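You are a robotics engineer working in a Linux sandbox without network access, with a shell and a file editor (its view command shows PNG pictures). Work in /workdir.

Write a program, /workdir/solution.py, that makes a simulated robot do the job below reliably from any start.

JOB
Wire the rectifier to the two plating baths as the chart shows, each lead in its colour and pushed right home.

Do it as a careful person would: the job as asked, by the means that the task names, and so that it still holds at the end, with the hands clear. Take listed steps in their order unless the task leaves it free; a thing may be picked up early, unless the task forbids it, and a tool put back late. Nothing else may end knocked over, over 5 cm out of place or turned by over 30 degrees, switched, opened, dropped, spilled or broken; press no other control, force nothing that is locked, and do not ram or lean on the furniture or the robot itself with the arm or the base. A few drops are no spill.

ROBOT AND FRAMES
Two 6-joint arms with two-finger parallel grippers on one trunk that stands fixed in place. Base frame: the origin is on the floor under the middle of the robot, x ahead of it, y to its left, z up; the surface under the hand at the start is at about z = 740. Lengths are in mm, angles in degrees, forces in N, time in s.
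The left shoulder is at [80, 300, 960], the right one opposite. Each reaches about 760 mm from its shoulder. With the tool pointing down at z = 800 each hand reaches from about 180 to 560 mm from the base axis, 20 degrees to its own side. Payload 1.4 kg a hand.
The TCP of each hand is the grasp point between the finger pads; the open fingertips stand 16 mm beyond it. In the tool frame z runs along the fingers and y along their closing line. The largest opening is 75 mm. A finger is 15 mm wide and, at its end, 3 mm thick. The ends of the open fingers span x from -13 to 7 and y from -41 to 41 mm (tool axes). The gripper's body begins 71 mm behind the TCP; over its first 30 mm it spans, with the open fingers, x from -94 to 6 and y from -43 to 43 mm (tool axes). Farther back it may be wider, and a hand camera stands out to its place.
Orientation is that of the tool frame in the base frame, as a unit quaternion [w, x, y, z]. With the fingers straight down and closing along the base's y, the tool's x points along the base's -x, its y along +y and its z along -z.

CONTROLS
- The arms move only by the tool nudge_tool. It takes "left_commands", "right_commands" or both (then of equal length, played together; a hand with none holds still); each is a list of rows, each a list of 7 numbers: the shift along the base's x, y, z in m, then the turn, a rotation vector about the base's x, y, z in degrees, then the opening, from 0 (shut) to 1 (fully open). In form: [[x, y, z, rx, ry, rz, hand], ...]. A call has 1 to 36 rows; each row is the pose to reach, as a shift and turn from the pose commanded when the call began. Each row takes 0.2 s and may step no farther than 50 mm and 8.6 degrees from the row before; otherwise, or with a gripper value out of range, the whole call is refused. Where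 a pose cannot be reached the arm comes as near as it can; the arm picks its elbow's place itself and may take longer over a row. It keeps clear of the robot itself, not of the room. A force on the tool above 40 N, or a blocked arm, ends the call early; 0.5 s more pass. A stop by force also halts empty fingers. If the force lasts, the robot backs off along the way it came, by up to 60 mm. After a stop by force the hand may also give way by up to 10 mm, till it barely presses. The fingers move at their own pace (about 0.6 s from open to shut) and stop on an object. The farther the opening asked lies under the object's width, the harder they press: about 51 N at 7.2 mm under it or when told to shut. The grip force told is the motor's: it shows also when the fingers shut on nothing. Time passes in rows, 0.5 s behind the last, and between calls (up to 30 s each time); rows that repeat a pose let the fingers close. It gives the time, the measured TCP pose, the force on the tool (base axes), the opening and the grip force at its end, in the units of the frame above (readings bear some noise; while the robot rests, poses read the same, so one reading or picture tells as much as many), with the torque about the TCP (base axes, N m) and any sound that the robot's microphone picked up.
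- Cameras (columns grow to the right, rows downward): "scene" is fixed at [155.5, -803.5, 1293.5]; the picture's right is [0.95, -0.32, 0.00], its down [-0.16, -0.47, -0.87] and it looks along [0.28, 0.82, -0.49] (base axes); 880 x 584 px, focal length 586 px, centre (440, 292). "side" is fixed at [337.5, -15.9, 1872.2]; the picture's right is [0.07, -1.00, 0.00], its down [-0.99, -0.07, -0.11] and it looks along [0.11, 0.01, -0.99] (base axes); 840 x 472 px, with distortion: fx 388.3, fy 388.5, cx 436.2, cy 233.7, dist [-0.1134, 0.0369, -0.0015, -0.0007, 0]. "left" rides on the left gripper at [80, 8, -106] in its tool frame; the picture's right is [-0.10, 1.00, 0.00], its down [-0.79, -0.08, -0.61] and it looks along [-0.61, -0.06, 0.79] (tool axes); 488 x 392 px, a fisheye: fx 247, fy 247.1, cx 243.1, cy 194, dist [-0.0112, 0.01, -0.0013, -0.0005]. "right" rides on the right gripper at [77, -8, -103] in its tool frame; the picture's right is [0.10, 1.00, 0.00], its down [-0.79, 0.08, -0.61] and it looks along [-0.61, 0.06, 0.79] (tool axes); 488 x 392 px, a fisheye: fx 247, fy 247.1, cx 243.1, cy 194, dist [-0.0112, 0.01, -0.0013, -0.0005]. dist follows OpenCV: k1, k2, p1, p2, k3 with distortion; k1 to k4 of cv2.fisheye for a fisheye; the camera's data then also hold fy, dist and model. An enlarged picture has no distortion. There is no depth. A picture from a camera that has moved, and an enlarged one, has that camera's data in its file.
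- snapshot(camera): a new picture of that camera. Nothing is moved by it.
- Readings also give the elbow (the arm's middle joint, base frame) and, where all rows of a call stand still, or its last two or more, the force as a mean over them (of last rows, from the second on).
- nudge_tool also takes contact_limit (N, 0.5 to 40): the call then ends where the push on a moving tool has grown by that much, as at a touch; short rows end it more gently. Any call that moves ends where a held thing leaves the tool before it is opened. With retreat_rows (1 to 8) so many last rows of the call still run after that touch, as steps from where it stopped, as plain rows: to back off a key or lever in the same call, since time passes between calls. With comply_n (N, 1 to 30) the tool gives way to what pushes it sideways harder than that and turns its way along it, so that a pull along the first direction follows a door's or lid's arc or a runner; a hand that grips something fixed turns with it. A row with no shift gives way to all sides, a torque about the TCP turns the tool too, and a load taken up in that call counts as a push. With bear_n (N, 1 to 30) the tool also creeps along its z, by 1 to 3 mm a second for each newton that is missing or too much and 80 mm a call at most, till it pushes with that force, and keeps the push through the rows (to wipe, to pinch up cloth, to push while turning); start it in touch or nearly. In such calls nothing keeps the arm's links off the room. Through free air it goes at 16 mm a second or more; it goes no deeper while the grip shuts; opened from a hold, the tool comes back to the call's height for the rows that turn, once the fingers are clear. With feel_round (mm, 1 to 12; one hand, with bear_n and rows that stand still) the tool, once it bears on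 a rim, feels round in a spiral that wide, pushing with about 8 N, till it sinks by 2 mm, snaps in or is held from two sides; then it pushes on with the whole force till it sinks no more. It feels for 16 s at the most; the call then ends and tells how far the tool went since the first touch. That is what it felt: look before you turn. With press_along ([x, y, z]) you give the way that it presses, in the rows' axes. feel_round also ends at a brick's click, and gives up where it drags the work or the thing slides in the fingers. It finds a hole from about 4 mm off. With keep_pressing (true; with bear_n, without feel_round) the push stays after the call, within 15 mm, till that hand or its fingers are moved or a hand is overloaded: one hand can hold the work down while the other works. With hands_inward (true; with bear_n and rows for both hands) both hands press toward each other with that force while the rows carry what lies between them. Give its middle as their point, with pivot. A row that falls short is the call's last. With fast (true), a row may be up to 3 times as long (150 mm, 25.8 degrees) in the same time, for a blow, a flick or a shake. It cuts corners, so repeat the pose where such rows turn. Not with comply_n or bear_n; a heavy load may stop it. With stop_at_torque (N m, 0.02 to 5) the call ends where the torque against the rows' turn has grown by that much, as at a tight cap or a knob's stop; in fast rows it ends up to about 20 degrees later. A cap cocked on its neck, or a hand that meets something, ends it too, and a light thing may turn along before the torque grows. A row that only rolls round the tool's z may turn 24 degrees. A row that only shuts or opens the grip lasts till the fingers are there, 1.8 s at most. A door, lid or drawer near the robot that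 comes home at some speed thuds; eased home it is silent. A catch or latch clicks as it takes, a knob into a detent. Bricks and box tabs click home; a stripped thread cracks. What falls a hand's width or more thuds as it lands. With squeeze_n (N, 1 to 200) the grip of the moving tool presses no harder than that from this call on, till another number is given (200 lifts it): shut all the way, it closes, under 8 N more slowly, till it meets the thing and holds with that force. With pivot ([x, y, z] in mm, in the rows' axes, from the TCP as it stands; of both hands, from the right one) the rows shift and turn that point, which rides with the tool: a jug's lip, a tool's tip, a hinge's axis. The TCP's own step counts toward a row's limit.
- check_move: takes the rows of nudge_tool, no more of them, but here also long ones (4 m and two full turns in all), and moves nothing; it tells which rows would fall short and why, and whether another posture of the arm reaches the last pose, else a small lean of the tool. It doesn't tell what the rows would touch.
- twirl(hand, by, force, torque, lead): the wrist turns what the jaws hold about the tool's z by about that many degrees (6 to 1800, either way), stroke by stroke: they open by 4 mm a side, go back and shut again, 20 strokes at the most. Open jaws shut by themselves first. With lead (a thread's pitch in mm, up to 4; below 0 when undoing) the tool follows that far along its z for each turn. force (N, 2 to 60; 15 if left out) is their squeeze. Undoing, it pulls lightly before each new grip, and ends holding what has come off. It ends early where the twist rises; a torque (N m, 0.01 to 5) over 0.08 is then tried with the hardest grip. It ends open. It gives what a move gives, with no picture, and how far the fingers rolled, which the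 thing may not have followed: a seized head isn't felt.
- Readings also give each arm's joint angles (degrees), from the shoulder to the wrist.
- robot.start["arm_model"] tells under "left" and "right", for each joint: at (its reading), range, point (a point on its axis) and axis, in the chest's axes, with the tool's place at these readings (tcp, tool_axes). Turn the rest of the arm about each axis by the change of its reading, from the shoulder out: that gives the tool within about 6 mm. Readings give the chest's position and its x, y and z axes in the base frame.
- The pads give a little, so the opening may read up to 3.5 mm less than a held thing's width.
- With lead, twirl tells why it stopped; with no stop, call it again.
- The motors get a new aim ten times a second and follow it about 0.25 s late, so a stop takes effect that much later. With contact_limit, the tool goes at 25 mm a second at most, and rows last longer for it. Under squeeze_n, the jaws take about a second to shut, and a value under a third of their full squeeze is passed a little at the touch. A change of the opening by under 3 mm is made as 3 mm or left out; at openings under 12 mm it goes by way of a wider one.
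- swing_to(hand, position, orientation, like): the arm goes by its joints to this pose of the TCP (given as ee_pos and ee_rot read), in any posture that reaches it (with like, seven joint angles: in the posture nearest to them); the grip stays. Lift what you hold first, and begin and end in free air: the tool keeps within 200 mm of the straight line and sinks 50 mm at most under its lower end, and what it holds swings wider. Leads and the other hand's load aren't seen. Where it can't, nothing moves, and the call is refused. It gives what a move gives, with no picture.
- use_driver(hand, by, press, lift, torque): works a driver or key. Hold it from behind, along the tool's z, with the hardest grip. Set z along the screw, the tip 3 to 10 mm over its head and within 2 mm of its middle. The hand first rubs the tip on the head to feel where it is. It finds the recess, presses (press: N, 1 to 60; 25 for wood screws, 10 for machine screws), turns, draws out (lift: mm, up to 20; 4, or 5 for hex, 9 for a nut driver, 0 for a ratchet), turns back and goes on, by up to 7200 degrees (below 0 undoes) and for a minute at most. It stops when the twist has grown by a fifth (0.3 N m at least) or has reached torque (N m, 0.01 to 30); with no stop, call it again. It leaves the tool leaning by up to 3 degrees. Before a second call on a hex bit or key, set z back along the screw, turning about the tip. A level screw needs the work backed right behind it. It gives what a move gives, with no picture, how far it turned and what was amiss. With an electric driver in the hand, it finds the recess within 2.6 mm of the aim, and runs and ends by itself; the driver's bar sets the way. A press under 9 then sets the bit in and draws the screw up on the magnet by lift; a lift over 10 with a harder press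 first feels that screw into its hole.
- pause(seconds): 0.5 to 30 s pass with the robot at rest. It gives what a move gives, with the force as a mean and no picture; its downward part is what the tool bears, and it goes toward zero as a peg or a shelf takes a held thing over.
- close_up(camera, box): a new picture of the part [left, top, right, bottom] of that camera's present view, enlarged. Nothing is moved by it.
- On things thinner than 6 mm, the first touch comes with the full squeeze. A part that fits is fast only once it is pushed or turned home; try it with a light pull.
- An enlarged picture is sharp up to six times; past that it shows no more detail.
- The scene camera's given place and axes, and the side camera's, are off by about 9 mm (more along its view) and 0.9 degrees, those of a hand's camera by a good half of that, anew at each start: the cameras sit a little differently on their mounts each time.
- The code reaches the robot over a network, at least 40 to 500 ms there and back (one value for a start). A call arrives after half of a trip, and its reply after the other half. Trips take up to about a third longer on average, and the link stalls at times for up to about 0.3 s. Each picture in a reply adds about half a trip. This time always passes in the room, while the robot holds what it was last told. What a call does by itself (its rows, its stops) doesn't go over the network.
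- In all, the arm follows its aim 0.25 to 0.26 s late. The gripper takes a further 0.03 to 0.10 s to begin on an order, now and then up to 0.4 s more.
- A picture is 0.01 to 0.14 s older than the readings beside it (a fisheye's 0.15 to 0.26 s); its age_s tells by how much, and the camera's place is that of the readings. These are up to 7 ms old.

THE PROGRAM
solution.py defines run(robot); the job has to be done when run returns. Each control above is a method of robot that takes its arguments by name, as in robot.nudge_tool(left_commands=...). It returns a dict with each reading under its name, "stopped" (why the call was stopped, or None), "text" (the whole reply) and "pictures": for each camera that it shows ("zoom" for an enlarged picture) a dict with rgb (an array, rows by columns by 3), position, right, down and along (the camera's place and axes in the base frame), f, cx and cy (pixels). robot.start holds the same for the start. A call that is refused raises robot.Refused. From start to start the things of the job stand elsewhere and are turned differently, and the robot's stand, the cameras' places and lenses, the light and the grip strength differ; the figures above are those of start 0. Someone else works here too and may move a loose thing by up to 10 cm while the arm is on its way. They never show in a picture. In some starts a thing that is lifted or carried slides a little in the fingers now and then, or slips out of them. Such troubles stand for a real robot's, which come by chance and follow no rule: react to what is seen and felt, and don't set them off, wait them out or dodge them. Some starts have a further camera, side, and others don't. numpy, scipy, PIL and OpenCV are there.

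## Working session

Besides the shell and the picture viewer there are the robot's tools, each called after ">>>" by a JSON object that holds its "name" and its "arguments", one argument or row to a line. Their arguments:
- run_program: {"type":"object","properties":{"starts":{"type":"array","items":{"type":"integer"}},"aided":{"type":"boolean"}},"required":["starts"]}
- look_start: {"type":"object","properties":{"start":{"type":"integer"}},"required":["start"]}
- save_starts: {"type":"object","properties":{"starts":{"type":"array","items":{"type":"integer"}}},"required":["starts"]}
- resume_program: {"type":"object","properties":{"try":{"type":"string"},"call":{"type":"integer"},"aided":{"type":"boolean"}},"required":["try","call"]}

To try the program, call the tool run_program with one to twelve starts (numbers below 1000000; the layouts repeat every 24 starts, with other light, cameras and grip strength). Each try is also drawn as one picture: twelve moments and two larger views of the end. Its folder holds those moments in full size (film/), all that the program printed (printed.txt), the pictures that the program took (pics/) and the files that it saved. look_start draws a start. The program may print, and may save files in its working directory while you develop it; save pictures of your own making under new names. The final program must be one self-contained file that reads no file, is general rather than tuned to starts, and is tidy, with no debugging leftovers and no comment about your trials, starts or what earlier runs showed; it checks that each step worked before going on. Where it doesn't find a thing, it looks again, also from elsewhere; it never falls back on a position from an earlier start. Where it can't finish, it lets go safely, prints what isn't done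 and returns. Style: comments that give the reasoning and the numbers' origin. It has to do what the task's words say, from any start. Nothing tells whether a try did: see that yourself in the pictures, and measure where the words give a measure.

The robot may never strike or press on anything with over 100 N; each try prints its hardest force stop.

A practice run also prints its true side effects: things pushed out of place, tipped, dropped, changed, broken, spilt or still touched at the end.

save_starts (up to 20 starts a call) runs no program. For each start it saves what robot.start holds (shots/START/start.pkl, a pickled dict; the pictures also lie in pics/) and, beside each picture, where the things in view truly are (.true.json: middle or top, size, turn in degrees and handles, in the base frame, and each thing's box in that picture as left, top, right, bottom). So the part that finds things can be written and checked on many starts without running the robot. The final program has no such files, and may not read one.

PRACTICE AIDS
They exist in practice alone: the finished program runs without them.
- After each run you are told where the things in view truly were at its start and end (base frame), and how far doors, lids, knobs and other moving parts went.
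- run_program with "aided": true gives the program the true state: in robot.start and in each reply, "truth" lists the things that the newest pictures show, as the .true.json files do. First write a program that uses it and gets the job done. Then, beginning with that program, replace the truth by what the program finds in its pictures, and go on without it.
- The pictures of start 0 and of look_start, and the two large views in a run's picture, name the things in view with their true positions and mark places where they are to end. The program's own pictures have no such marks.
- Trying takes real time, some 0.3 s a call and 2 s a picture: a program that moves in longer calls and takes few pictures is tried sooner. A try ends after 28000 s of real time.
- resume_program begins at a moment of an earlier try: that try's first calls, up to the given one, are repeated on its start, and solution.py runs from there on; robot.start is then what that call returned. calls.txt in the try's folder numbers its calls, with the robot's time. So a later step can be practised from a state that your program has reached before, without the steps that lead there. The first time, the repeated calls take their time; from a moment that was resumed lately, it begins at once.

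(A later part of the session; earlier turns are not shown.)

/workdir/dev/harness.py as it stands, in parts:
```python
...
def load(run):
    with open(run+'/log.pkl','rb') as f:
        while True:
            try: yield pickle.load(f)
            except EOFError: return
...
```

```bash
cd /workdir && s(){ awk -v a=$2 -v b=$3 '$1>=a&&$1<=b' runs/019_start$1/out.txt | grep -v "plan \|pairs" | cut -c1-130; echo; }; s 2 180 194; s 17 255 265; s 16 332 341; s 4 245 255; s 15 108 123; grep -h " in [lr]" runs/019*/out.txt | awk '{print $3,$5,$6,$7}' | tr -d '[]' | tr '\n' ';'
```

```text
 182    onlooker 380 55
 187    held [-1.31  0.   -3.68] 38.0 0.9 disc [ 0.01 -0.6   1.4 ] 0.88
 188    lined [-3.48  0.56 -0.23]
 189    touch [ 3.4  -2.63  0.59]
 190    sway 0 [ 8.11 -2.73 -0.42]
 190    in right [ 8.11 -2.73 -0.42]
 192    push 11 [14.56 -0.53  2.09]
 193    push 15 [16.05 -1.15  2.79]
 194    > heard: snap stopped in row 11 (right hand): the force on the tool passed its limit at 40 N (the readings are from after 
 194 Starting this step over: the right hand's move ended early (stopped in row 11 (right hand): the force on the tool passed its 

 256    held [-2.8 -0.  -0.2] 37.0 0.83 disc [ 0.  -0.4  1.2] 0.88
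 258    lined [-2.56  0.41  0.24]
 259    touch [1.69 0.84 2.07]
 260    sway 0 [1.98 0.6  1.7 ]
 261    sway 1.8 [ 8.14 -2.11  0.18]
 261    in right [ 8.14 -2.11  0.18]
 263    push 11 [13.55 -1.09  1.64]
 264    push 15 [14.29 -1.74  2.45]
 265    > stopped in row 9 (right hand): the force on the tool passed its limit at 40 N (the readings are from after the stop); th
 265 Starting this step over: the right hand's move ended early (stopped in row 9 (right hand): the force on the tool passed its l

 336    lined [-4.    0.53 -1.22]
 337    touch [ 6.05 -1.4   0.37]
 337    in right [ 6.05 -1.4   0.37]
 339    push 11 [13.79 -0.53  1.56]
 340    push 15 [15.67 -0.96  2.07]
 341    > heard: snap stopped in row 10 (right hand): the force on the tool passed its limit at 40 N (the readings are from after 
 341 Starting this step over: the right hand's move ended early (stopped in row 10 (right hand): the force on the tool passed its 

 249    held [-1.3 -0.   0.2] 37.0 0.92 disc [0. 0. 2.] 0.94
 250    lined [-3.12  0.73 -0.26]
 251    touch [ 7.03 -2.5   0.19]
 251    in right [ 7.03 -2.5   0.19]
 253    push 11 [14.09 -1.38  1.18]
 254    push 15 [15.35 -2.37  1.76]
 255    > heard: snap stopped in row 10 (right hand): the force on the tool passed its limit at 40 N (the readings are from after 
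 255 Starting this step over: the right hand's move ended early (stopped in row 10 (right hand): the force on the tool passed its 

 110    onlooker 380 55
 115    held [-1.5 -0.  -0.5] 37.0 0.77 disc [-0.   2.   0.2] 0.87
 117    lined [-2.37 -0.67 -0.23]
 118    touch [ 6.6   1.16 -0.24]
 118    in left [ 6.6   1.16 -0.24]
 120    push 11 [13.76  0.11  1.69]
 121    push 15 [15.1   0.51  2.15]
 122    > heard: snap stopped in row 10 (left hand): the force on the tool passed its limit at 40 N (the readings are from after t
 122 Starting this step over: the left hand's move ended early (stopped in row 10 (left hand): the force on the tool passed its li
 123    > heard: pop

left 7.62 1.27 -0.07;left 1.92 0.23 ;right 6.73 -1.51 0.18;left 0.85 0.36 ;left 8.21 1.86 -0.11;right 7.49 -0.33 0.03;right 8.22 -2.98 0.09;right 8.84 -1.37 0.25;right 7.11 -2.17 0.06;this over: no loose;this over: no loose;this over: no loose;this over: no loose;this over: no loose;this over: no loose;this over: no loose;right 6.26 -0.76 0.57;left 6.6 1.16 -0.24;heard: stopped in row;this over: the left;left 8.29 1.32 -0.62;left 1.2 0.62 ;heard: stopped in row;this over: the left;left 0.95 0.92 ;heard: stopped in row;this over: the left;right 6.85 -0.89 0.32;right 6.74 -0.91 0.28;left 0.87 0.14 ;left 6.22 1.21 -0.28;right 6.1 -1.23 -0.07;right 8.19 -0.9 0.46;right 7.45 -0.31 0.44;right 6.05 -1.4 0.37;heard: stopped in row;this over: the right;stopped row 9 (right;the hand's move ended;right 6.8 -0.97 0.01;right 7.05 -1.61 0.41;left 1.74 0.22 ;left 3.14 0.56 ;right 6.92 -0.2 0.59;right 8.14 -2.11 0.18;stopped row 9 (right;this over: the right;stopped row 8 (right;the hand's move ended;left 0.42 0.51 ;left 2.33 0.28 ;right -0.58 0.66 ;right 8.11 -2.73 -0.42;heard: stopped in row;this over: the right;stopped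 row 8 (right;the hand's move ended;left 6.94 1.78 -0.32;right 7.42 -1.79 0.17;left 1.34 0.48 ;left 2.2 0.21 ;stopped row 1 (right;this over: the right;right 7.03 -2.5 0.19;heard: stopped in row;this over: the right;stopped row 9 (right;the hand's move ended;right 7.65 -2.39 -0.64;right 7.54 -0.28 -0.22;left 1.35 0.34 ;left 1.68 0.52 ;right 8.1 -0.88 0.39;right 7.28 -1.58 -0.29;right 6.56 -0.13 0.43;right 7.06 -1.93 0.42;left 2.27 0.37 ;left 0.5 0.44 ;right 6.51 -0.73 -0.16;left 7.7 2.88 -0.42;right 9.22 -0.9 0.39;right 7.18 -0.8 0.1;
```

```bash
cd /workdir && cat > dev/s <<'E'
#!/bin/bash
# dev/s RUN START from to
awk -v a=$3 -v b=$4 '$1>=a&&$1<=b' /workdir/runs/$1_start$2/out.txt | awk '/ plan /{if(p)next;p=1} !/ plan /{p=0} 1' | grep -v "pairs\|array" | cut -c1-${5:-130}; echo
E
chmod +x dev/s; dev/s 019 15 123 309 | grep -v "push\|lined\|hover"; cat > dev/tr.py <<'E'
"""when the truth of plugs at socket height changes"""
import sys;sys.path.insert(0,'/workdir/dev')
from harness import *
last=None
for n,(name,k,r) in enumerate(load('/workdir/runs/'+sys.argv[1])):
    if isinstance(r,dict) and r.get('truth') and int(sys.argv[2])<=n<=int(sys.argv[3]):
        P=sorted([tuple(t['middle']) for t in r['truth'] if 'plug' in t['name'] and t['middle'][2]>770],key=lambda p:p[1])
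        if P!=last: print(n,name,P);last=P
E
grep "is home" runs/019_start1/out.txt
```

```text
 123    > heard: pop
 135    plan [452. 140.] B+ left (37.0, 0, 0) True 1.7
 142    down [0.06 0.29 1.1 ] (37.0, 0, 0)
 143    shut [-0.12  1.4   0.88] 11.2
 146    onlooker 380 55
 151    held [-3.25 -0.   -1.23] 40.0 0.69 disc [-0.   1.8  0.4] 0.87
 153    touch [ 5.7   1.24 -0.58]
 154    sway 0 [ 8.29  1.32 -0.62]
 154    in left [ 8.29  1.32 -0.62]
 158    > heard: snap
 162 The red plug is home in B+.
 169    plan [ 464. -237.] gold probe right (37.0, 0, 0) True 4.6
 180    down [3.38 0.6  9.19] (37.0, 0, 0)
 181    shut [3.39 0.62 8.79] 10.8
 184    onlooker 380 55
 189    held [-2.5 -0.  -8.5] 37.0 0.88 disc [-0.   0.4  1. ] 0.89
 192    held [-2.61  0.   -8.88] 38.0 0.88 disc [-0.   0.4  1. ] 0.89
 198    touch [  1.71 -10.05   4.9 ]
 199    sway 0 [  2.02 -10.59   5.16]
 200    sway 1.8 [  2.02 -10.12   1.85]
 201    sway 2.5 [ 2.03 -9.42 -0.26]
 202    sway 3.2 [  2.98 -11.     3.45]
 203    sway 4.0 [ 2.69 -9.76 -1.49]
 206    held [-3.01 -0.   -9.18] 38.0 0.88 disc [-0.   0.4  1. ] 0.89
 212    touch [ 1.29 -8.73  6.41]
 213    sway 0 [ 1.61 -9.11  5.92]
 214    sway 1.8 [ 1.83 -8.75  4.  ]
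 215    sway 2.5 [ 1.51 -8.34  2.49]
 216    sway 3.2 [ 1.59 -7.45  0.78]
 217    sway 4.0 [ 1.63 -8.04  3.74]
 220    held [-2.51 -0.   -8.88] 38.0 0.88 disc [-0.   0.4  1. ] 0.89
 226    touch [ 1.85 -7.86  6.  ]
 227    sway 0 [ 2.11 -8.33  5.98]
 228    sway 1.8 [ 2.09 -9.58  3.77]
 229    sway 2.5 [ 2.61 -9.03  2.33]
 230    sway 3.2 [ 2.33 -8.4   1.62]
 231    sway 4.0 [ 2.66 -8.64  0.87]
 233    lay down [ 373.55 -153.37  746.  ] -59.42935930480547
 244    plan [ 454. -116.] A+ left (37.0, 0, 0) True 4.8
 251    down [-1.24 -0.43  0.5 ] (37.0, 0, 0)
 252    shut [-0.78 -1.87  0.38] 11.0
 255    onlooker 380 55
 260    held [ 0.2  0.  -0. ] 37.0 0.83 disc [-0.   1.  -0.6] 0.86
 264    touch [7.17 1.2  0.62]
 264    in left [7.17 1.2  0.62]
 267    > heard: snap stopped in row 11 (left hand): the force on the tool passed its limit at 40 N (the readings are from after t
 267 Starting this step over: the left hand's move ended early (stopped in row 11 (left hand): the force on the tool passed its li
 268    > heard: pop
 280    plan [448. 206.] A+ left (37.0, 0, 0) True 4.7
 288    down [-1.12  0.72  0.89] (37.0, 0, 0)
 289    shut [-1.04  0.65  0.99] 11.0
 292    onlooker 380 55
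 297    held [-2.  0. -0.] 37.0 0.76 disc [-0.   1.4 -1. ] 0.85
 299    touch [5.94 0.86 0.64]
 300    sway 0 [9.66 0.95 0.92]
 300    in left [9.66 0.95 0.92]
 303    > heard: snap stopped in row 11 (left hand): the force on the tool passed its limit at 40 N (the readings are from after t
 303 Starting this step over: the left hand's move ended early (stopped in row 11 (left hand): the force on the tool passed its li
 304    > heard: pop
 309 Starting this step over: the right hand fell short of its pose.

  92 The red plug is home in degreasing anode.
 130 The red plug is home in A+.
 165 The yellow plug is home in gold probe.
 200 The black plug is home in degreasing work.
 236 The black plug is home in A-.
 271 The red plug is home in gold anode.
 310 The red plug is home in B+.
 345 The black plug is home in gold work.
 379 The black plug is home in B-.
```

```bash
cd /workdir && wc -l dev/parts/* && cat dev/parts/a_head.py dev/parts/b_arm.py
```

```text
  109 dev/parts/a_head.py
  352 dev/parts/b_arm.py
  240 dev/parts/c_survey.py
  170 dev/parts/d_sight.py
   78 dev/parts/e_room.py
  409 dev/parts/f_job.py
 1358 total
"""Wires the rectifier to the two plating baths with five banana-plug leads.

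The arms first calibrate themselves on the row of sockets and on the plugs. Then, end by end, one
hand takes a plug from behind and holds it before its socket, the other hand's camera looks on from
the side, and the plug is lined up and pushed straight in until it snaps home.

Lengths are in mm and forces in N. Headings, tilts and rolls are in degrees, joint angles in radians.
"""
import itertools
from collections import namedtuple

import cv2
import numpy as np
from scipy import ndimage
from scipy.optimize import least_squares
from scipy.spatial.distance import cdist
from scipy.spatial.transform import Rotation

# ---------------------------------------------------------------------------------------------------
# The things of the job. Their sizes were triangulated from hand-camera pictures; where they stand is
# found anew in each run.
# ---------------------------------------------------------------------------------------------------
BENCH = 740.0

# The three units are screwed down with their panels in one plane. Each socket: its colour and how
# far it lies to the left of the rectifier's middle.
SOCKETS = {
    "degreasing anode": ("red", 321.5), "degreasing work": ("black", 251.3),
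    "A+": ("red", 112.5), "A-": ("black", 56.25), "B+": ("red", 0.0), "B-": ("black", -56.25),
    "temp": ("yellow", -112.5),
    "gold probe": ("yellow", -238.0), "gold work": ("black", -296.3), "gold anode": ("red", -354.6),
}
UNITS = ((203, 375), (-147, 147), (-403, -198))     # from where to where each reaches along the row
UNIT_HEIGHT = 126.0
SOCKET_HEIGHT = 45.5
DISC_RADIUS = 11.2      # the coloured disc round each hole
RING_RADIUS = 2.7       # the bright metal rim of the hole

# The lines of the chart: the lead's colour and the two sockets that it joins.
CHART = (
    ("red", "A+", "degreasing anode"),
    ("black", "A-", "degreasing work"),
    ("red", "B+", "gold anode"),
    ("black", "B-", "gold work"),
    ("yellow", "temp", "gold probe"),
)
COLOURS = ("red", "black", "yellow")

# A plug, measured from the middle of its square body: the body is 30 x 12 x 12, the pin 18 x 4, and
# a sleeve of 10 leads into the cord.
BODY_HALF, BODY_RADIUS = 15.0, 6.0
PIN_LENGTH, PIN_RADIUS = 18.0, 2.0
TIP, TAIL = BODY_HALF + PIN_LENGTH, 25.0
CORD_LENGTH = 450.0
PLUG_Z = BENCH + BODY_RADIUS

DBG = lambda *a: None; DBG_OFFSET = lambda *a: 0  #dbg
UP = np.array([0.0, 0.0, 1.0])
TOOL_DOWN = np.diag([-1.0, 1.0, -1.0])


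class Trouble(Exception):
    """A step did not work; the message says which."""


def unit(v):
    v = np.asarray(v, float)
    return v / np.linalg.norm(v, axis=-1, keepdims=True)


def distance(a, b):
    return float(np.linalg.norm(np.subtract(a, b)))


def turn(vector):
    """The rotation matrix of a rotation vector."""
    return cv2.Rodrigues(np.asarray(vector, float))[0]


def turn_vector(matrix):
    return Rotation.from_matrix(matrix).as_rotvec()


def wrap(degrees):
    return (degrees + 180.0) % 360.0 - 180.0


def level(heading):
    """The level unit vector with this heading."""
    return np.array([np.cos(np.radians(heading)), np.sin(np.radians(heading)), 0.0])


def heading_of(v):
    return float(np.degrees(np.arctan2(v[1], v[0])))


def attitude(heading, tilt, roll=0.0):
    """Tool axes with the fingers swung forward from straight down by tilt, then rolled about the heading."""
    h, t, r = np.radians([heading, tilt, roll])
    return turn([0, 0, h]) @ turn([r, 0, 0]) @ turn([0, -t, 0]) @ TOOL_DOWN


def round_kernel(size):
    return cv2.getStructuringElement(cv2.MORPH_ELLIPSE, (int(size) | 1, int(size) | 1))


def ramp(x, low, high):
    """0 at low, 1 at high, straight between."""
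    return np.clip((x - low) / (high - low), 0.0, 1.0)
# ---------------------------------------------------------------------------------------------------
# Cameras and arms
# ---------------------------------------------------------------------------------------------------
class View:
    """A picture of a hand camera (fisheye or enlarged) with the camera's place and axes."""

    def __init__(self, picture, place, axes):
        self.rgb = picture["rgb"]
        self.place, self.axes = place, axes
        self.focal = np.array([picture["f"], picture.get("fy", picture["f"])])
        self.centre = np.array([picture["cx"], picture["cy"]])
        self.fisheye = picture["dist"] if picture.get("model") == "fisheye" else None

    def _stretch(self, angle):
        return 1 + sum(k * angle ** (2 * i + 2) for i, k in enumerate(self.fisheye))

    def project(self, points):
        local = (np.asarray(points, float) - self.place) @ self.axes
        if self.fisheye is None:
            scale = 1 / np.maximum(local[..., 2], 1e-3)
        else:
            off_axis = np.hypot(local[..., 0], local[..., 1]) + 1e-9
            angle = np.arctan2(off_axis, local[..., 2])
            scale = angle * self._stretch(angle) / off_axis
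        return local[..., :2] * scale[..., None] * self.focal + self.centre

    def shows(self, points):
        pixels = self.project(points)
        return bool(np.all(pixels > 0) and np.all(pixels < self.rgb.shape[1::-1]))

    def bearing(self, pixels):
        """The unit rays through pixels, in the camera's own axes."""
        x = (np.asarray(pixels, float) - self.centre) / self.focal
        radius = np.linalg.norm(x, axis=-1, keepdims=True) + 1e-9
        angle = np.arctan(radius)
        if self.fisheye is not None:
            for _ in range(5):
                angle = radius / self._stretch(angle)
        return np.concatenate([x * np.sin(angle) / radius, np.cos(angle)], -1)

    def meet(self, pixels, point, normal):
        """Where the rays through pixels meet a plane; those that point away from it end far off."""
        rays = self.bearing(pixels) @ self.axes.T
        gap = (point - self.place) @ normal
        return self.place + rays * (abs(gap) / np.maximum(np.sign(gap) * rays @ normal, 1e-3))[..., None]

    def sample(self, points, image=None):
        """The picture (or another image of its size) read at a grid of points; 0 outside it."""
        pixels = self.project(points).astype(np.float32)
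        image = self.rgb if image is None else image
        return cv2.remap(image.astype(np.float32), pixels[..., 0], pixels[..., 1], cv2.INTER_LINEAR)


class Chain:
    """The nominal kinematics of one arm, from robot.start["arm_model"]."""

    JOINTS = [0, 1, 3, 4, 5, 6]     # the third of the seven readings belongs to no moving joint

    def __init__(self, model, chest):
        self.at = np.radians(model["at"])[self.JOINTS]
        self.range = np.radians(model["range"])[self.JOINTS]
        self.points = np.array(model["point"])[self.JOINTS] + chest
        self.axes = unit(np.array(model["axis"])[self.JOINTS])
        self.tcp = np.array(model["tcp"]) + chest
        self.tool = Rotation.from_matrix(np.array(model["tool_axes"]).T).as_matrix()

        # The last two axes cross in the wrist, and the three before them are parallel. So the arm
        # is a plane linkage on a turntable, which can be solved in closed form.
        base, shoulder, elbow, knuckle = self.points[:4]
        wrist = self.points[5] + self.axes[5] * ((self.points[4] - self.points[5]) @ self.axes[5])
        self.wrist = self.tool.T @ (wrist - self.tcp)
        self.links = distance(elbow, shoulder), distance(knuckle, elbow), distance(wrist, knuckle)
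        self.shoulder = distance(shoulder[:2], base[:2]), shoulder[2]
        self.zero = self._angles(self.tcp, self.tool)
        across, back = unit(np.cross(UP, wrist - base)), -self.tool[:, 2]
        self.signs = np.sign(np.sum(self.axes * [UP, across, across, across, np.cross(across, back), back], 1))
        self.range[2, 0] = self.at[2] - self.zero[2] + np.radians(15)     # the elbow is never quite stretched

    def forward(self, q):
        """The TCP, the tool's axes, and a point and the direction of each joint's axis."""
        rotation, shift, points, axes = np.eye(3), np.zeros(3), [], []
        for point, axis, angle in zip(self.points, self.axes, q - self.at):
            points.append(rotation @ point + shift)
            axes.append(rotation @ axis)
            rotation = rotation @ turn(axis * angle)
            shift = points[-1] - rotation @ point
        return rotation @ self.tcp + shift, rotation @ self.tool, np.array(points), np.array(axes)

    def jacobian(self, q):
        tcp, _, points, axes = self.forward(q)
        return np.vstack([np.cross(axes, tcp - points).T, axes.T])

    def _angles(self, tcp, tool):
        upper, fore, hand = self.links
        wrist = tcp + tool @ self.wrist
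        out = wrist - self.points[0]
        swing = np.arctan2(out[1], out[0])
        m = turn([0, 0, -swing]) @ tool @ TOOL_DOWN
        pitch, yaw, roll = np.arctan2(m[0, 2], m[2, 2]), np.arcsin(-m[1, 2]), np.arctan2(m[1, 0], m[1, 1])
        r = np.hypot(out[0], out[1]) + hand * np.sin(pitch) - self.shoulder[0]
        z = wrist[2] + hand * np.cos(pitch) - self.shoulder[1]
        bend = np.arccos(np.clip((r * r + z * z - upper ** 2 - fore ** 2) / (2 * upper * fore), -1, 1))
        lean = np.arctan2(r, z) - np.arctan2(fore * np.sin(bend), upper + fore * np.cos(bend))
        return np.array([swing, lean, bend, pitch - lean - bend, yaw, roll])

    def inverse(self, tcp, tool):
        return self.at + self.signs * (self._angles(np.asarray(tcp, float), tool) - self.zero)

    def margin(self, tcp, tool):
        """Degrees left to the nearest joint stop at this pose; below 0 it is out of reach."""
        q = self.inverse(tcp, tool)
        return float(np.degrees(np.minimum(q - self.range[:, 0], self.range[:, 1] - q).min()))


# The joints' readings, and which side (-1 to 1) of its play the first joint rests against. The other
# joints are held to one side by gravity.
Posture = namedtuple("Posture", "q play")


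class Arm:
    """One arm with its camera. Poses given to it and by it are true ones, as far as it is calibrated."""

    # Measured by ramping each joint's command to and fro in free air: how far a joint trails its
    # command through friction, how far it hangs off it, and the first joint's play to each side.
    FRICTION = np.radians([0.22, 0.75, 0.55, 0.35, 0.40, 0.40])
    DROOP = np.radians([0.0, -0.08, -0.15, 0.05, 0.0, 0.0])
    PLAY = np.radians(0.15)
    # N mm per radian of lag; with these a push against a wall leaves the readings where they are.
    STIFFNESS = 1000.0 * np.array([75, 75, 75, 9.4, 9.4, 9.4])

    # The calibration's unknowns and the spread expected of each: joint offsets, sag (per m of lever
    # of the hand's weight), the base's shift and turn, the camera's shift and turn on its mount.
    SPREAD = np.r_[[0.02] * 3, [0.045] * 3, [0.0, 0.02, 0.02, 0.06, 0.06, 0.0], [12, 8, 8], [0.006, 0.02, 0.006],
                   [8] * 3, [0.009] * 3]
    USUAL_SAG = np.array([0.0, 0.02, 0.015, 0.04, 0.11, 0.0])
    # The corners of the open fingers that stand out in the hand's own camera, in tool axes.
    FINGERTIPS = np.array([[7.0, 39.65, 16.0], [7.0, -39.65, 16.0]])

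    def __init__(self, rig, hand):
        start = rig.robot.start
        self.rig, self.hand = rig, hand
        self.side = 1 if hand == "left" else -1
        self.chain = Chain(start["arm_model"][hand], np.array(start["chest position"]))
        self.lens = start["pictures"][hand]
        self.mount = (self.chain.tool.T @ (self.lens["position"] - self.chain.tcp),
                      self.chain.tool.T @ np.array([self.lens[k] for k in ("right", "down", "along")]).T)
        self.errors = np.zeros(len(self.SPREAD))
        self.posture = Posture(self.chain.at, 0.0)
        self.command = self.chain.at    # the joint angles of the pose last commanded
        self.adrift = True              # whether these are only a guess
        self.opening = self.width = 75.0

    # ---- where it is
    def read(self, reply):
        """Takes in a reply. The joints are told to 0.1 degree (1 mm), so the TCP's reading refines them."""
        q = np.radians(reply[self.hand + "_joint angles"])[Chain.JOINTS]
        w, x, y, z = reply[self.hand + "_ee_rot"]
        tcp, tool = self.chain.forward(q)[:2]
        miss = np.r_[reply[self.hand + "_ee_pos"] - tcp,
                     turn_vector(Rotation.from_quat([x, y, z, w]).as_matrix() @ tool.T)]
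        weight = 1 / np.r_[[0.06] * 3, [6e-4] * 3]
        q = q + np.linalg.lstsq(np.vstack([self.chain.jacobian(q) * weight[:, None], np.eye(6) / 5e-4]),
                                np.r_[miss * weight, np.zeros(6)], rcond=None)[0]
        self.posture = self._moved(self.posture, q)
        self.width = reply[self.hand + "_grip_width"]

    def _moved(self, posture, q):
        return Posture(q, np.clip(posture.play + (q[0] - posture.q[0]) / self.PLAY, -1, 1))

    def pose(self, posture=None):
        """The true TCP and tool axes, now or at another posture."""
        q, play = self.posture if posture is None else posture
        e = self.errors * self.SPREAD
        tcp, tool, points, axes = self.chain.forward(q)
        lever = (tcp + tool @ (self.chain.wrist + [0, 0, 70]) - points) / 1000
        load = lever[:, 0] * axes[:, 1] - lever[:, 1] * axes[:, 0]
        q = q + e[:6] + (self.USUAL_SAG + e[6:12]) * load
        q[0] -= play * self.PLAY
        tcp, tool = self.chain.forward(q)[:2]
        lean, base = turn(e[15:18]), self.chain.points[0]
        return lean @ (tcp - base) + base + e[12:15], lean @ tool

    def camera_mount(self):
        e = self.errors * self.SPREAD
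        return self.mount[0] + e[18:21], turn(e[21:24]) @ self.mount[1]

    def camera(self, posture=None):
        (tcp, tool), (place, axes) = self.pose(posture), self.camera_mount()
        return tcp + tool @ place, tool @ axes

    def joints_for(self, tcp, tool):
        """The readings at which the tool truly has this pose, with the play at its middle."""
        q = self.chain.inverse(tcp, tool)
        for _ in range(4):
            got, got_tool = self.pose(Posture(q, 0.0))
            step = np.linalg.lstsq(self.chain.jacobian(q), np.r_[tcp - got, turn_vector(tool @ got_tool.T)],
                                   rcond=None)[0]
            q = q + step * min(1.0, 0.2 / (np.abs(step).max() + 1e-9))
        return np.clip(q, *self.chain.range.T)

    def reaches(self, tcp, tool):
        if self.chain.margin(tcp, tool) < -10:
            return False
        q = self.joints_for(tcp, tool)
        return np.abs(q - self.chain.range.T).min() > np.radians(3) and distance(self.pose((q, 0))[0], tcp) < 1

    def parking(self):
        """A pose high up on the arm's own side, clear of the work and of the other arm."""
        return np.array([270.0, 430.0 * self.side, 1020.0]), attitude(0, 10)

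    # ---- looking
    def sees(self, view, points):
        """Which points lie on the open side of the line through the fingertips in this arm's view."""
        place, axes = self.camera_mount()
        normal = unit(np.cross(*(self.FINGERTIPS - place))) @ axes
        return unit(points - view.place) @ view.axes @ normal * np.sign(normal[1]) < -0.01

    def snapshot(self):
        picture = self.rig.call("snapshot", camera=self.hand)["pictures"][self.hand]
        return View(picture, *self.camera())

    def enlarge(self, box):
        picture = self.rig.call("close_up", camera=self.hand, box=[int(round(v)) for v in box])
        return View(picture["pictures"]["zoom"], *self.camera())

    def look_at(self, point, radius):
        """An enlarged picture of what lies within radius of a point."""
        wide = View(self.lens, *self.camera())
        size = np.array(wide.rgb.shape[1::-1])
        half = np.clip(wide.focal[0] * radius / distance(point, wide.place), 20, 150)
        middle = np.clip(wide.project(point), half, size - half)
        return self.enlarge([*(middle - half), *(middle + half)])

    # ---- moving
    def swing(self, tcp, tool):
        """A move to an absolute pose, after which the commanded pose is known for certain."""
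        q = self.joints_for(tcp, tool)
        tcp, tool = self.chain.forward(q)[:2]
        x, y, z, w = Rotation.from_matrix(tool).as_quat().tolist()
        self.rig.call("swing_to", hand=self.hand, position=tcp.tolist(), orientation=[w, x, y, z])
        self.command, self.adrift = q, False

    def send(self, commands, opening=None):
        """Plays joint commands as rows, which count from the pose last commanded."""
        self.opening = self.opening if opening is None else opening
        for first in range(0, len(commands), 36):
            start, start_tool = self.chain.forward(self.command)[:2]
            rows = []
            for q in commands[first:first + 36]:
                tcp, tool = self.chain.forward(q)[:2]
                rows.append(np.r_[(tcp - start) / 1000, np.degrees(turn_vector(tool @ start_tool.T)),
                                  self.opening / 75].tolist())
            reply = self.rig.call("nudge_tool", **{self.hand + "_commands": rows})
            self.command = q
            if reply["stopped"] or "out of reach" in reply["text"]:
                self.command, self.adrift = self.posture.q, True
                raise Trouble(f"the {self.hand} hand's move ended early ({reply['stopped'] or 'out of reach'})")

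    def _rows_between(self, a, b, pace):
        """Joint steps from a to b, none longer than pace mm or pace / 5 degrees at the tool."""
        poses = [self.chain.forward(a + (b - a) * s)[:2] for s in np.linspace(0, 1, 5)]
        longest = max(max(distance(p0, p1), 5 * np.degrees(np.linalg.norm(turn_vector(r1 @ r0.T))))
                      for (p0, r0), (p1, r1) in zip(poses, poses[1:]))
        count = max(1, int(np.ceil(4 * longest / pace)))
        return [a + (b - a) * (i + 1) / count for i in range(count)]

    def follow(self, path, opening=None):
        """Goes through joint angles, commanding each joint ahead by what its friction and play take."""
        posture, commands = self.posture, [self.command]
        lag = np.clip(self.command - posture.q, -0.025, 0.025)
        for q in path:
            swing = q[0] - posture.q[0] + posture.play * self.PLAY
            q = q + np.eye(6)[0] * self.PLAY * (np.sign(swing) if abs(swing) > 4e-4 else posture.play)
            step = q - posture.q
            lag = lag + ramp(np.abs(step), 0, np.radians(0.1)) * (np.sign(step) * self.FRICTION + self.DROOP - lag)
            commands += self._rows_between(commands[-1], q + lag, 41)
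            posture = self._moved(posture, q)
            if abs(q[0] - path[-1][0]) > 3 * self.PLAY:
                self.posture = posture      # the next reading is reached from this side
        self.send(commands[1:], opening)

    def line(self, start, end, pace=30.0):
        """Joint angles along the straight way between two poses, pace mm apart."""
        swing = turn_vector(end[1] @ start[1].T)
        count = int(np.ceil(max(1, distance(start[0], end[0]) / pace, np.degrees(np.linalg.norm(swing)) / 6)))
        return [self.joints_for(start[0] + (end[0] - start[0]) * s, turn(swing * s) @ start[1])
                for s in np.arange(1, count + 1) / count]

    def arc(self, start, end):
        """Joint angles from pose to pose with each joint turning evenly."""
        return self._rows_between(self.joints_for(*start), self.joints_for(*end), 33)

    def travel(self, tcp, tool, opening=None):
        self.follow(self.arc(self.pose(), (tcp, tool)), opening)

    def glide(self, tcp, tool, pace=15.0, opening=None):
        self.follow(self.line(self.pose(), (tcp, tool), pace), opening)

    def settle(self, tcp, tool, along, tolerance):
        """Goes to a pose and, as the joints stick and slip, corrects what it misses across a direction."""
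        for _ in range(5):
            self.glide(tcp, tool, 8)
            if np.linalg.norm(np.cross(tcp - self.pose()[0], along)) < tolerance:
                break

    def grip(self, opening):
        """Opens or shuts in place; the rows outlast the fingers' delay and their 0.6 s of travel."""
        self.send([self.command] * 4, opening)

    def press(self, steps):
        """Goes through steps of (tcp, tool, force), pushing with that force at that pose.

        The wrist is eight times softer than the shoulder, so a command that is merely shifted ahead
        bends the wrist and drags the tip downward. Each joint is instead given the lag at which it
        bears its own share of the force.
        """
        last, drag, commands = self.posture.q, 0.0, [self.command]
        for tcp, tool, force in steps:
            q = self.joints_for(tcp, tool)
            q[0] += self.posture.play * self.PLAY
            drag = drag + ramp(np.abs(q - last), 0, np.radians(0.15)) * (np.sign(q - last) * self.FRICTION - drag)
            share = force @ self.chain.jacobian(q)[:3] / self.STIFFNESS
            commands += self._rows_between(commands[-1], q + drag + self.DROOP + share, 25)
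            last = q
        self.send(commands[1:])


class Rig:
    """The robot's two arms, kept up to date from every reply."""

    def __init__(self, robot):
        self.robot = robot
        self.arms = [Arm(self, "left"), Arm(self, "right")]
        self.snaps = 0      # how often a plug was heard to snap home

    def call(self, control, **arguments):
        try:
            reply = getattr(self.robot, control)(**arguments)
        except self.robot.Refused as refusal:
            raise Trouble(f"{control} was refused ({refusal})") from refusal
        self.snaps += "snap" in str(reply.get("heard"))
        if "left_ee_pos" in reply:
            for arm in self.arms:
                arm.read(reply)
        return reply

    def other(self, arm):
        return self.arms[arm is self.arms[0]]

    def rest(self):
        """A picture is up to 0.26 s older than its readings, so the arms come to rest before one."""
        self.call("pause", seconds=0.5)
```

```bash
cd /workdir && cat dev/parts/e_room.py
```

```text
# ---------------------------------------------------------------------------------------------------
# Room to move
# ---------------------------------------------------------------------------------------------------
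def box_clearance(row, points, low, high):
    """How far points lie outside a box given as (before the panels, to the left, above the bench)."""
    local = np.stack([row.before(points), row.leftward(points), points[..., 2] - BENCH], -1)
    outside = np.maximum(low - local, local - high)
    return np.linalg.norm(np.maximum(outside, 0), axis=-1) + np.minimum(outside.max(-1), 0)


def unit_clearance(row, points):
    return np.min([box_clearance(row, points, (-200, right, -99), (0, left, UNIT_HEIGHT)) for right, left in UNITS], 0)


def hand_points(tcp, tool, opening):
    """Points along the hand's edges: fingers that flare to 37 mm thick, body, wrist and camera."""
    inner = opening / 2
    edges = np.array([[(7, inner + 3.5, 16), (0, inner + 37, -60)], [(-6, inner + 3.5, 16), (-60, inner + 37, -66)],
                      [(-6, inner, 16), (-85, inner, -66)], [(0, inner + 37, -60), (-60, inner + 37, -66)],
                      [(6, 50, -72), (-94, 45, -72)], [(-44, 50, -90), (-44, 45, -200)],
                      [(-94, 20, -101), (-85, 20, -200)], [(0, 20, -110), (92, 22, -100)]])
    half = np.linspace(edges[:, 0], edges[:, 1], 9).reshape(-1, 3)
    return tcp + np.vstack([half, half * [1, -1, 1]]) @ tool.T


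class Room:
    """What a hand must keep clear of: the units, the plugs in them, the robot's stand and the other arm."""

    STAND_FRONT, STAND_TOP = 150.0, 885.0   # of the slab that carries the arms
    LINK_RADIUS = 45.0

    def __init__(self, rig, row, seated):
        self.rig, self.row, self.seated = rig, row, seated

    def clearance(self, tcp, tool, opening):
        points = hand_points(tcp, tool, opening)
        gaps = [unit_clearance(self.row, points), np.max(points[:, ::2] - [self.STAND_FRONT, self.STAND_TOP], 1)]
        for name in self.seated:
            middle = np.array([20, SOCKETS[name][1], SOCKET_HEIGHT])
            gaps.append(box_clearance(self.row, points, middle - [22, 8, 8], middle + [22, 8, 8]))
        return np.min(gaps)

    def _balls(self, arm, q, opening):
        joints = arm.chain.forward(q)[2]
        hand = hand_points(*arm.pose((q, 0)), opening)
        links = np.linspace(joints[:4], joints[1:5], 7).reshape(-1, 3)
        return np.vstack([hand, links]), np.r_[np.zeros(len(hand)), np.full(len(links), self.LINK_RADIUS)]

    def gap_between_arms(self, arm, q, opening):
        other = self.rig.other(arm)
        (mine, my_radii), (its, its_radii) = self._balls(arm, q, opening), self._balls(other, other.posture.q, other.width)
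        return np.min(cdist(mine, its) - my_radii[:, None] - its_radii)

    def _free(self, arm, q, opening):
        pose = arm.pose((q, 0))
        return min(self.clearance(*pose, opening), self.gap_between_arms(arm, q, opening) - 15,
                   hand_points(*pose, opening)[:, 2].min() - BENCH - 25)

    def move(self, arm, tcp, tool, opening):
        """Takes an empty hand to a pose: directly if that is clear, else over the top."""
        start, end = arm.pose(), (tcp, tool)
        width = max(opening, arm.width)
        rise, sink = ((self.row.place(max(self.row.before(p), 120), self.row.leftward(p), max(p[2] - BENCH, 170)), axes)
                      for p, axes in (start, end))
        wanted = min(20, self._free(arm, arm.posture.q, width), self._free(arm, arm.joints_for(*end), width)) - 2
        ways = (lambda: arm.arc(start, end),
                lambda: arm.line(start, rise) + arm.arc(rise, sink) + arm.line(sink, end),
                lambda: arm.line(start, rise) + arm.line(rise, sink) + arm.line(sink, end))
        for way in ways:
            path = way()
            if all(self._free(arm, q, width) > wanted for q in path):
                arm.follow(path, opening)
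                if arm.adrift and tcp[2] > BENCH + 200:
                    arm.swing(tcp, tool)
                if distance(arm.pose()[0], tcp) > 15:
                    raise Trouble(f"the {arm.hand} hand fell short of its pose")
                return
        raise Trouble(f"the {arm.hand} hand has no clear way")
```

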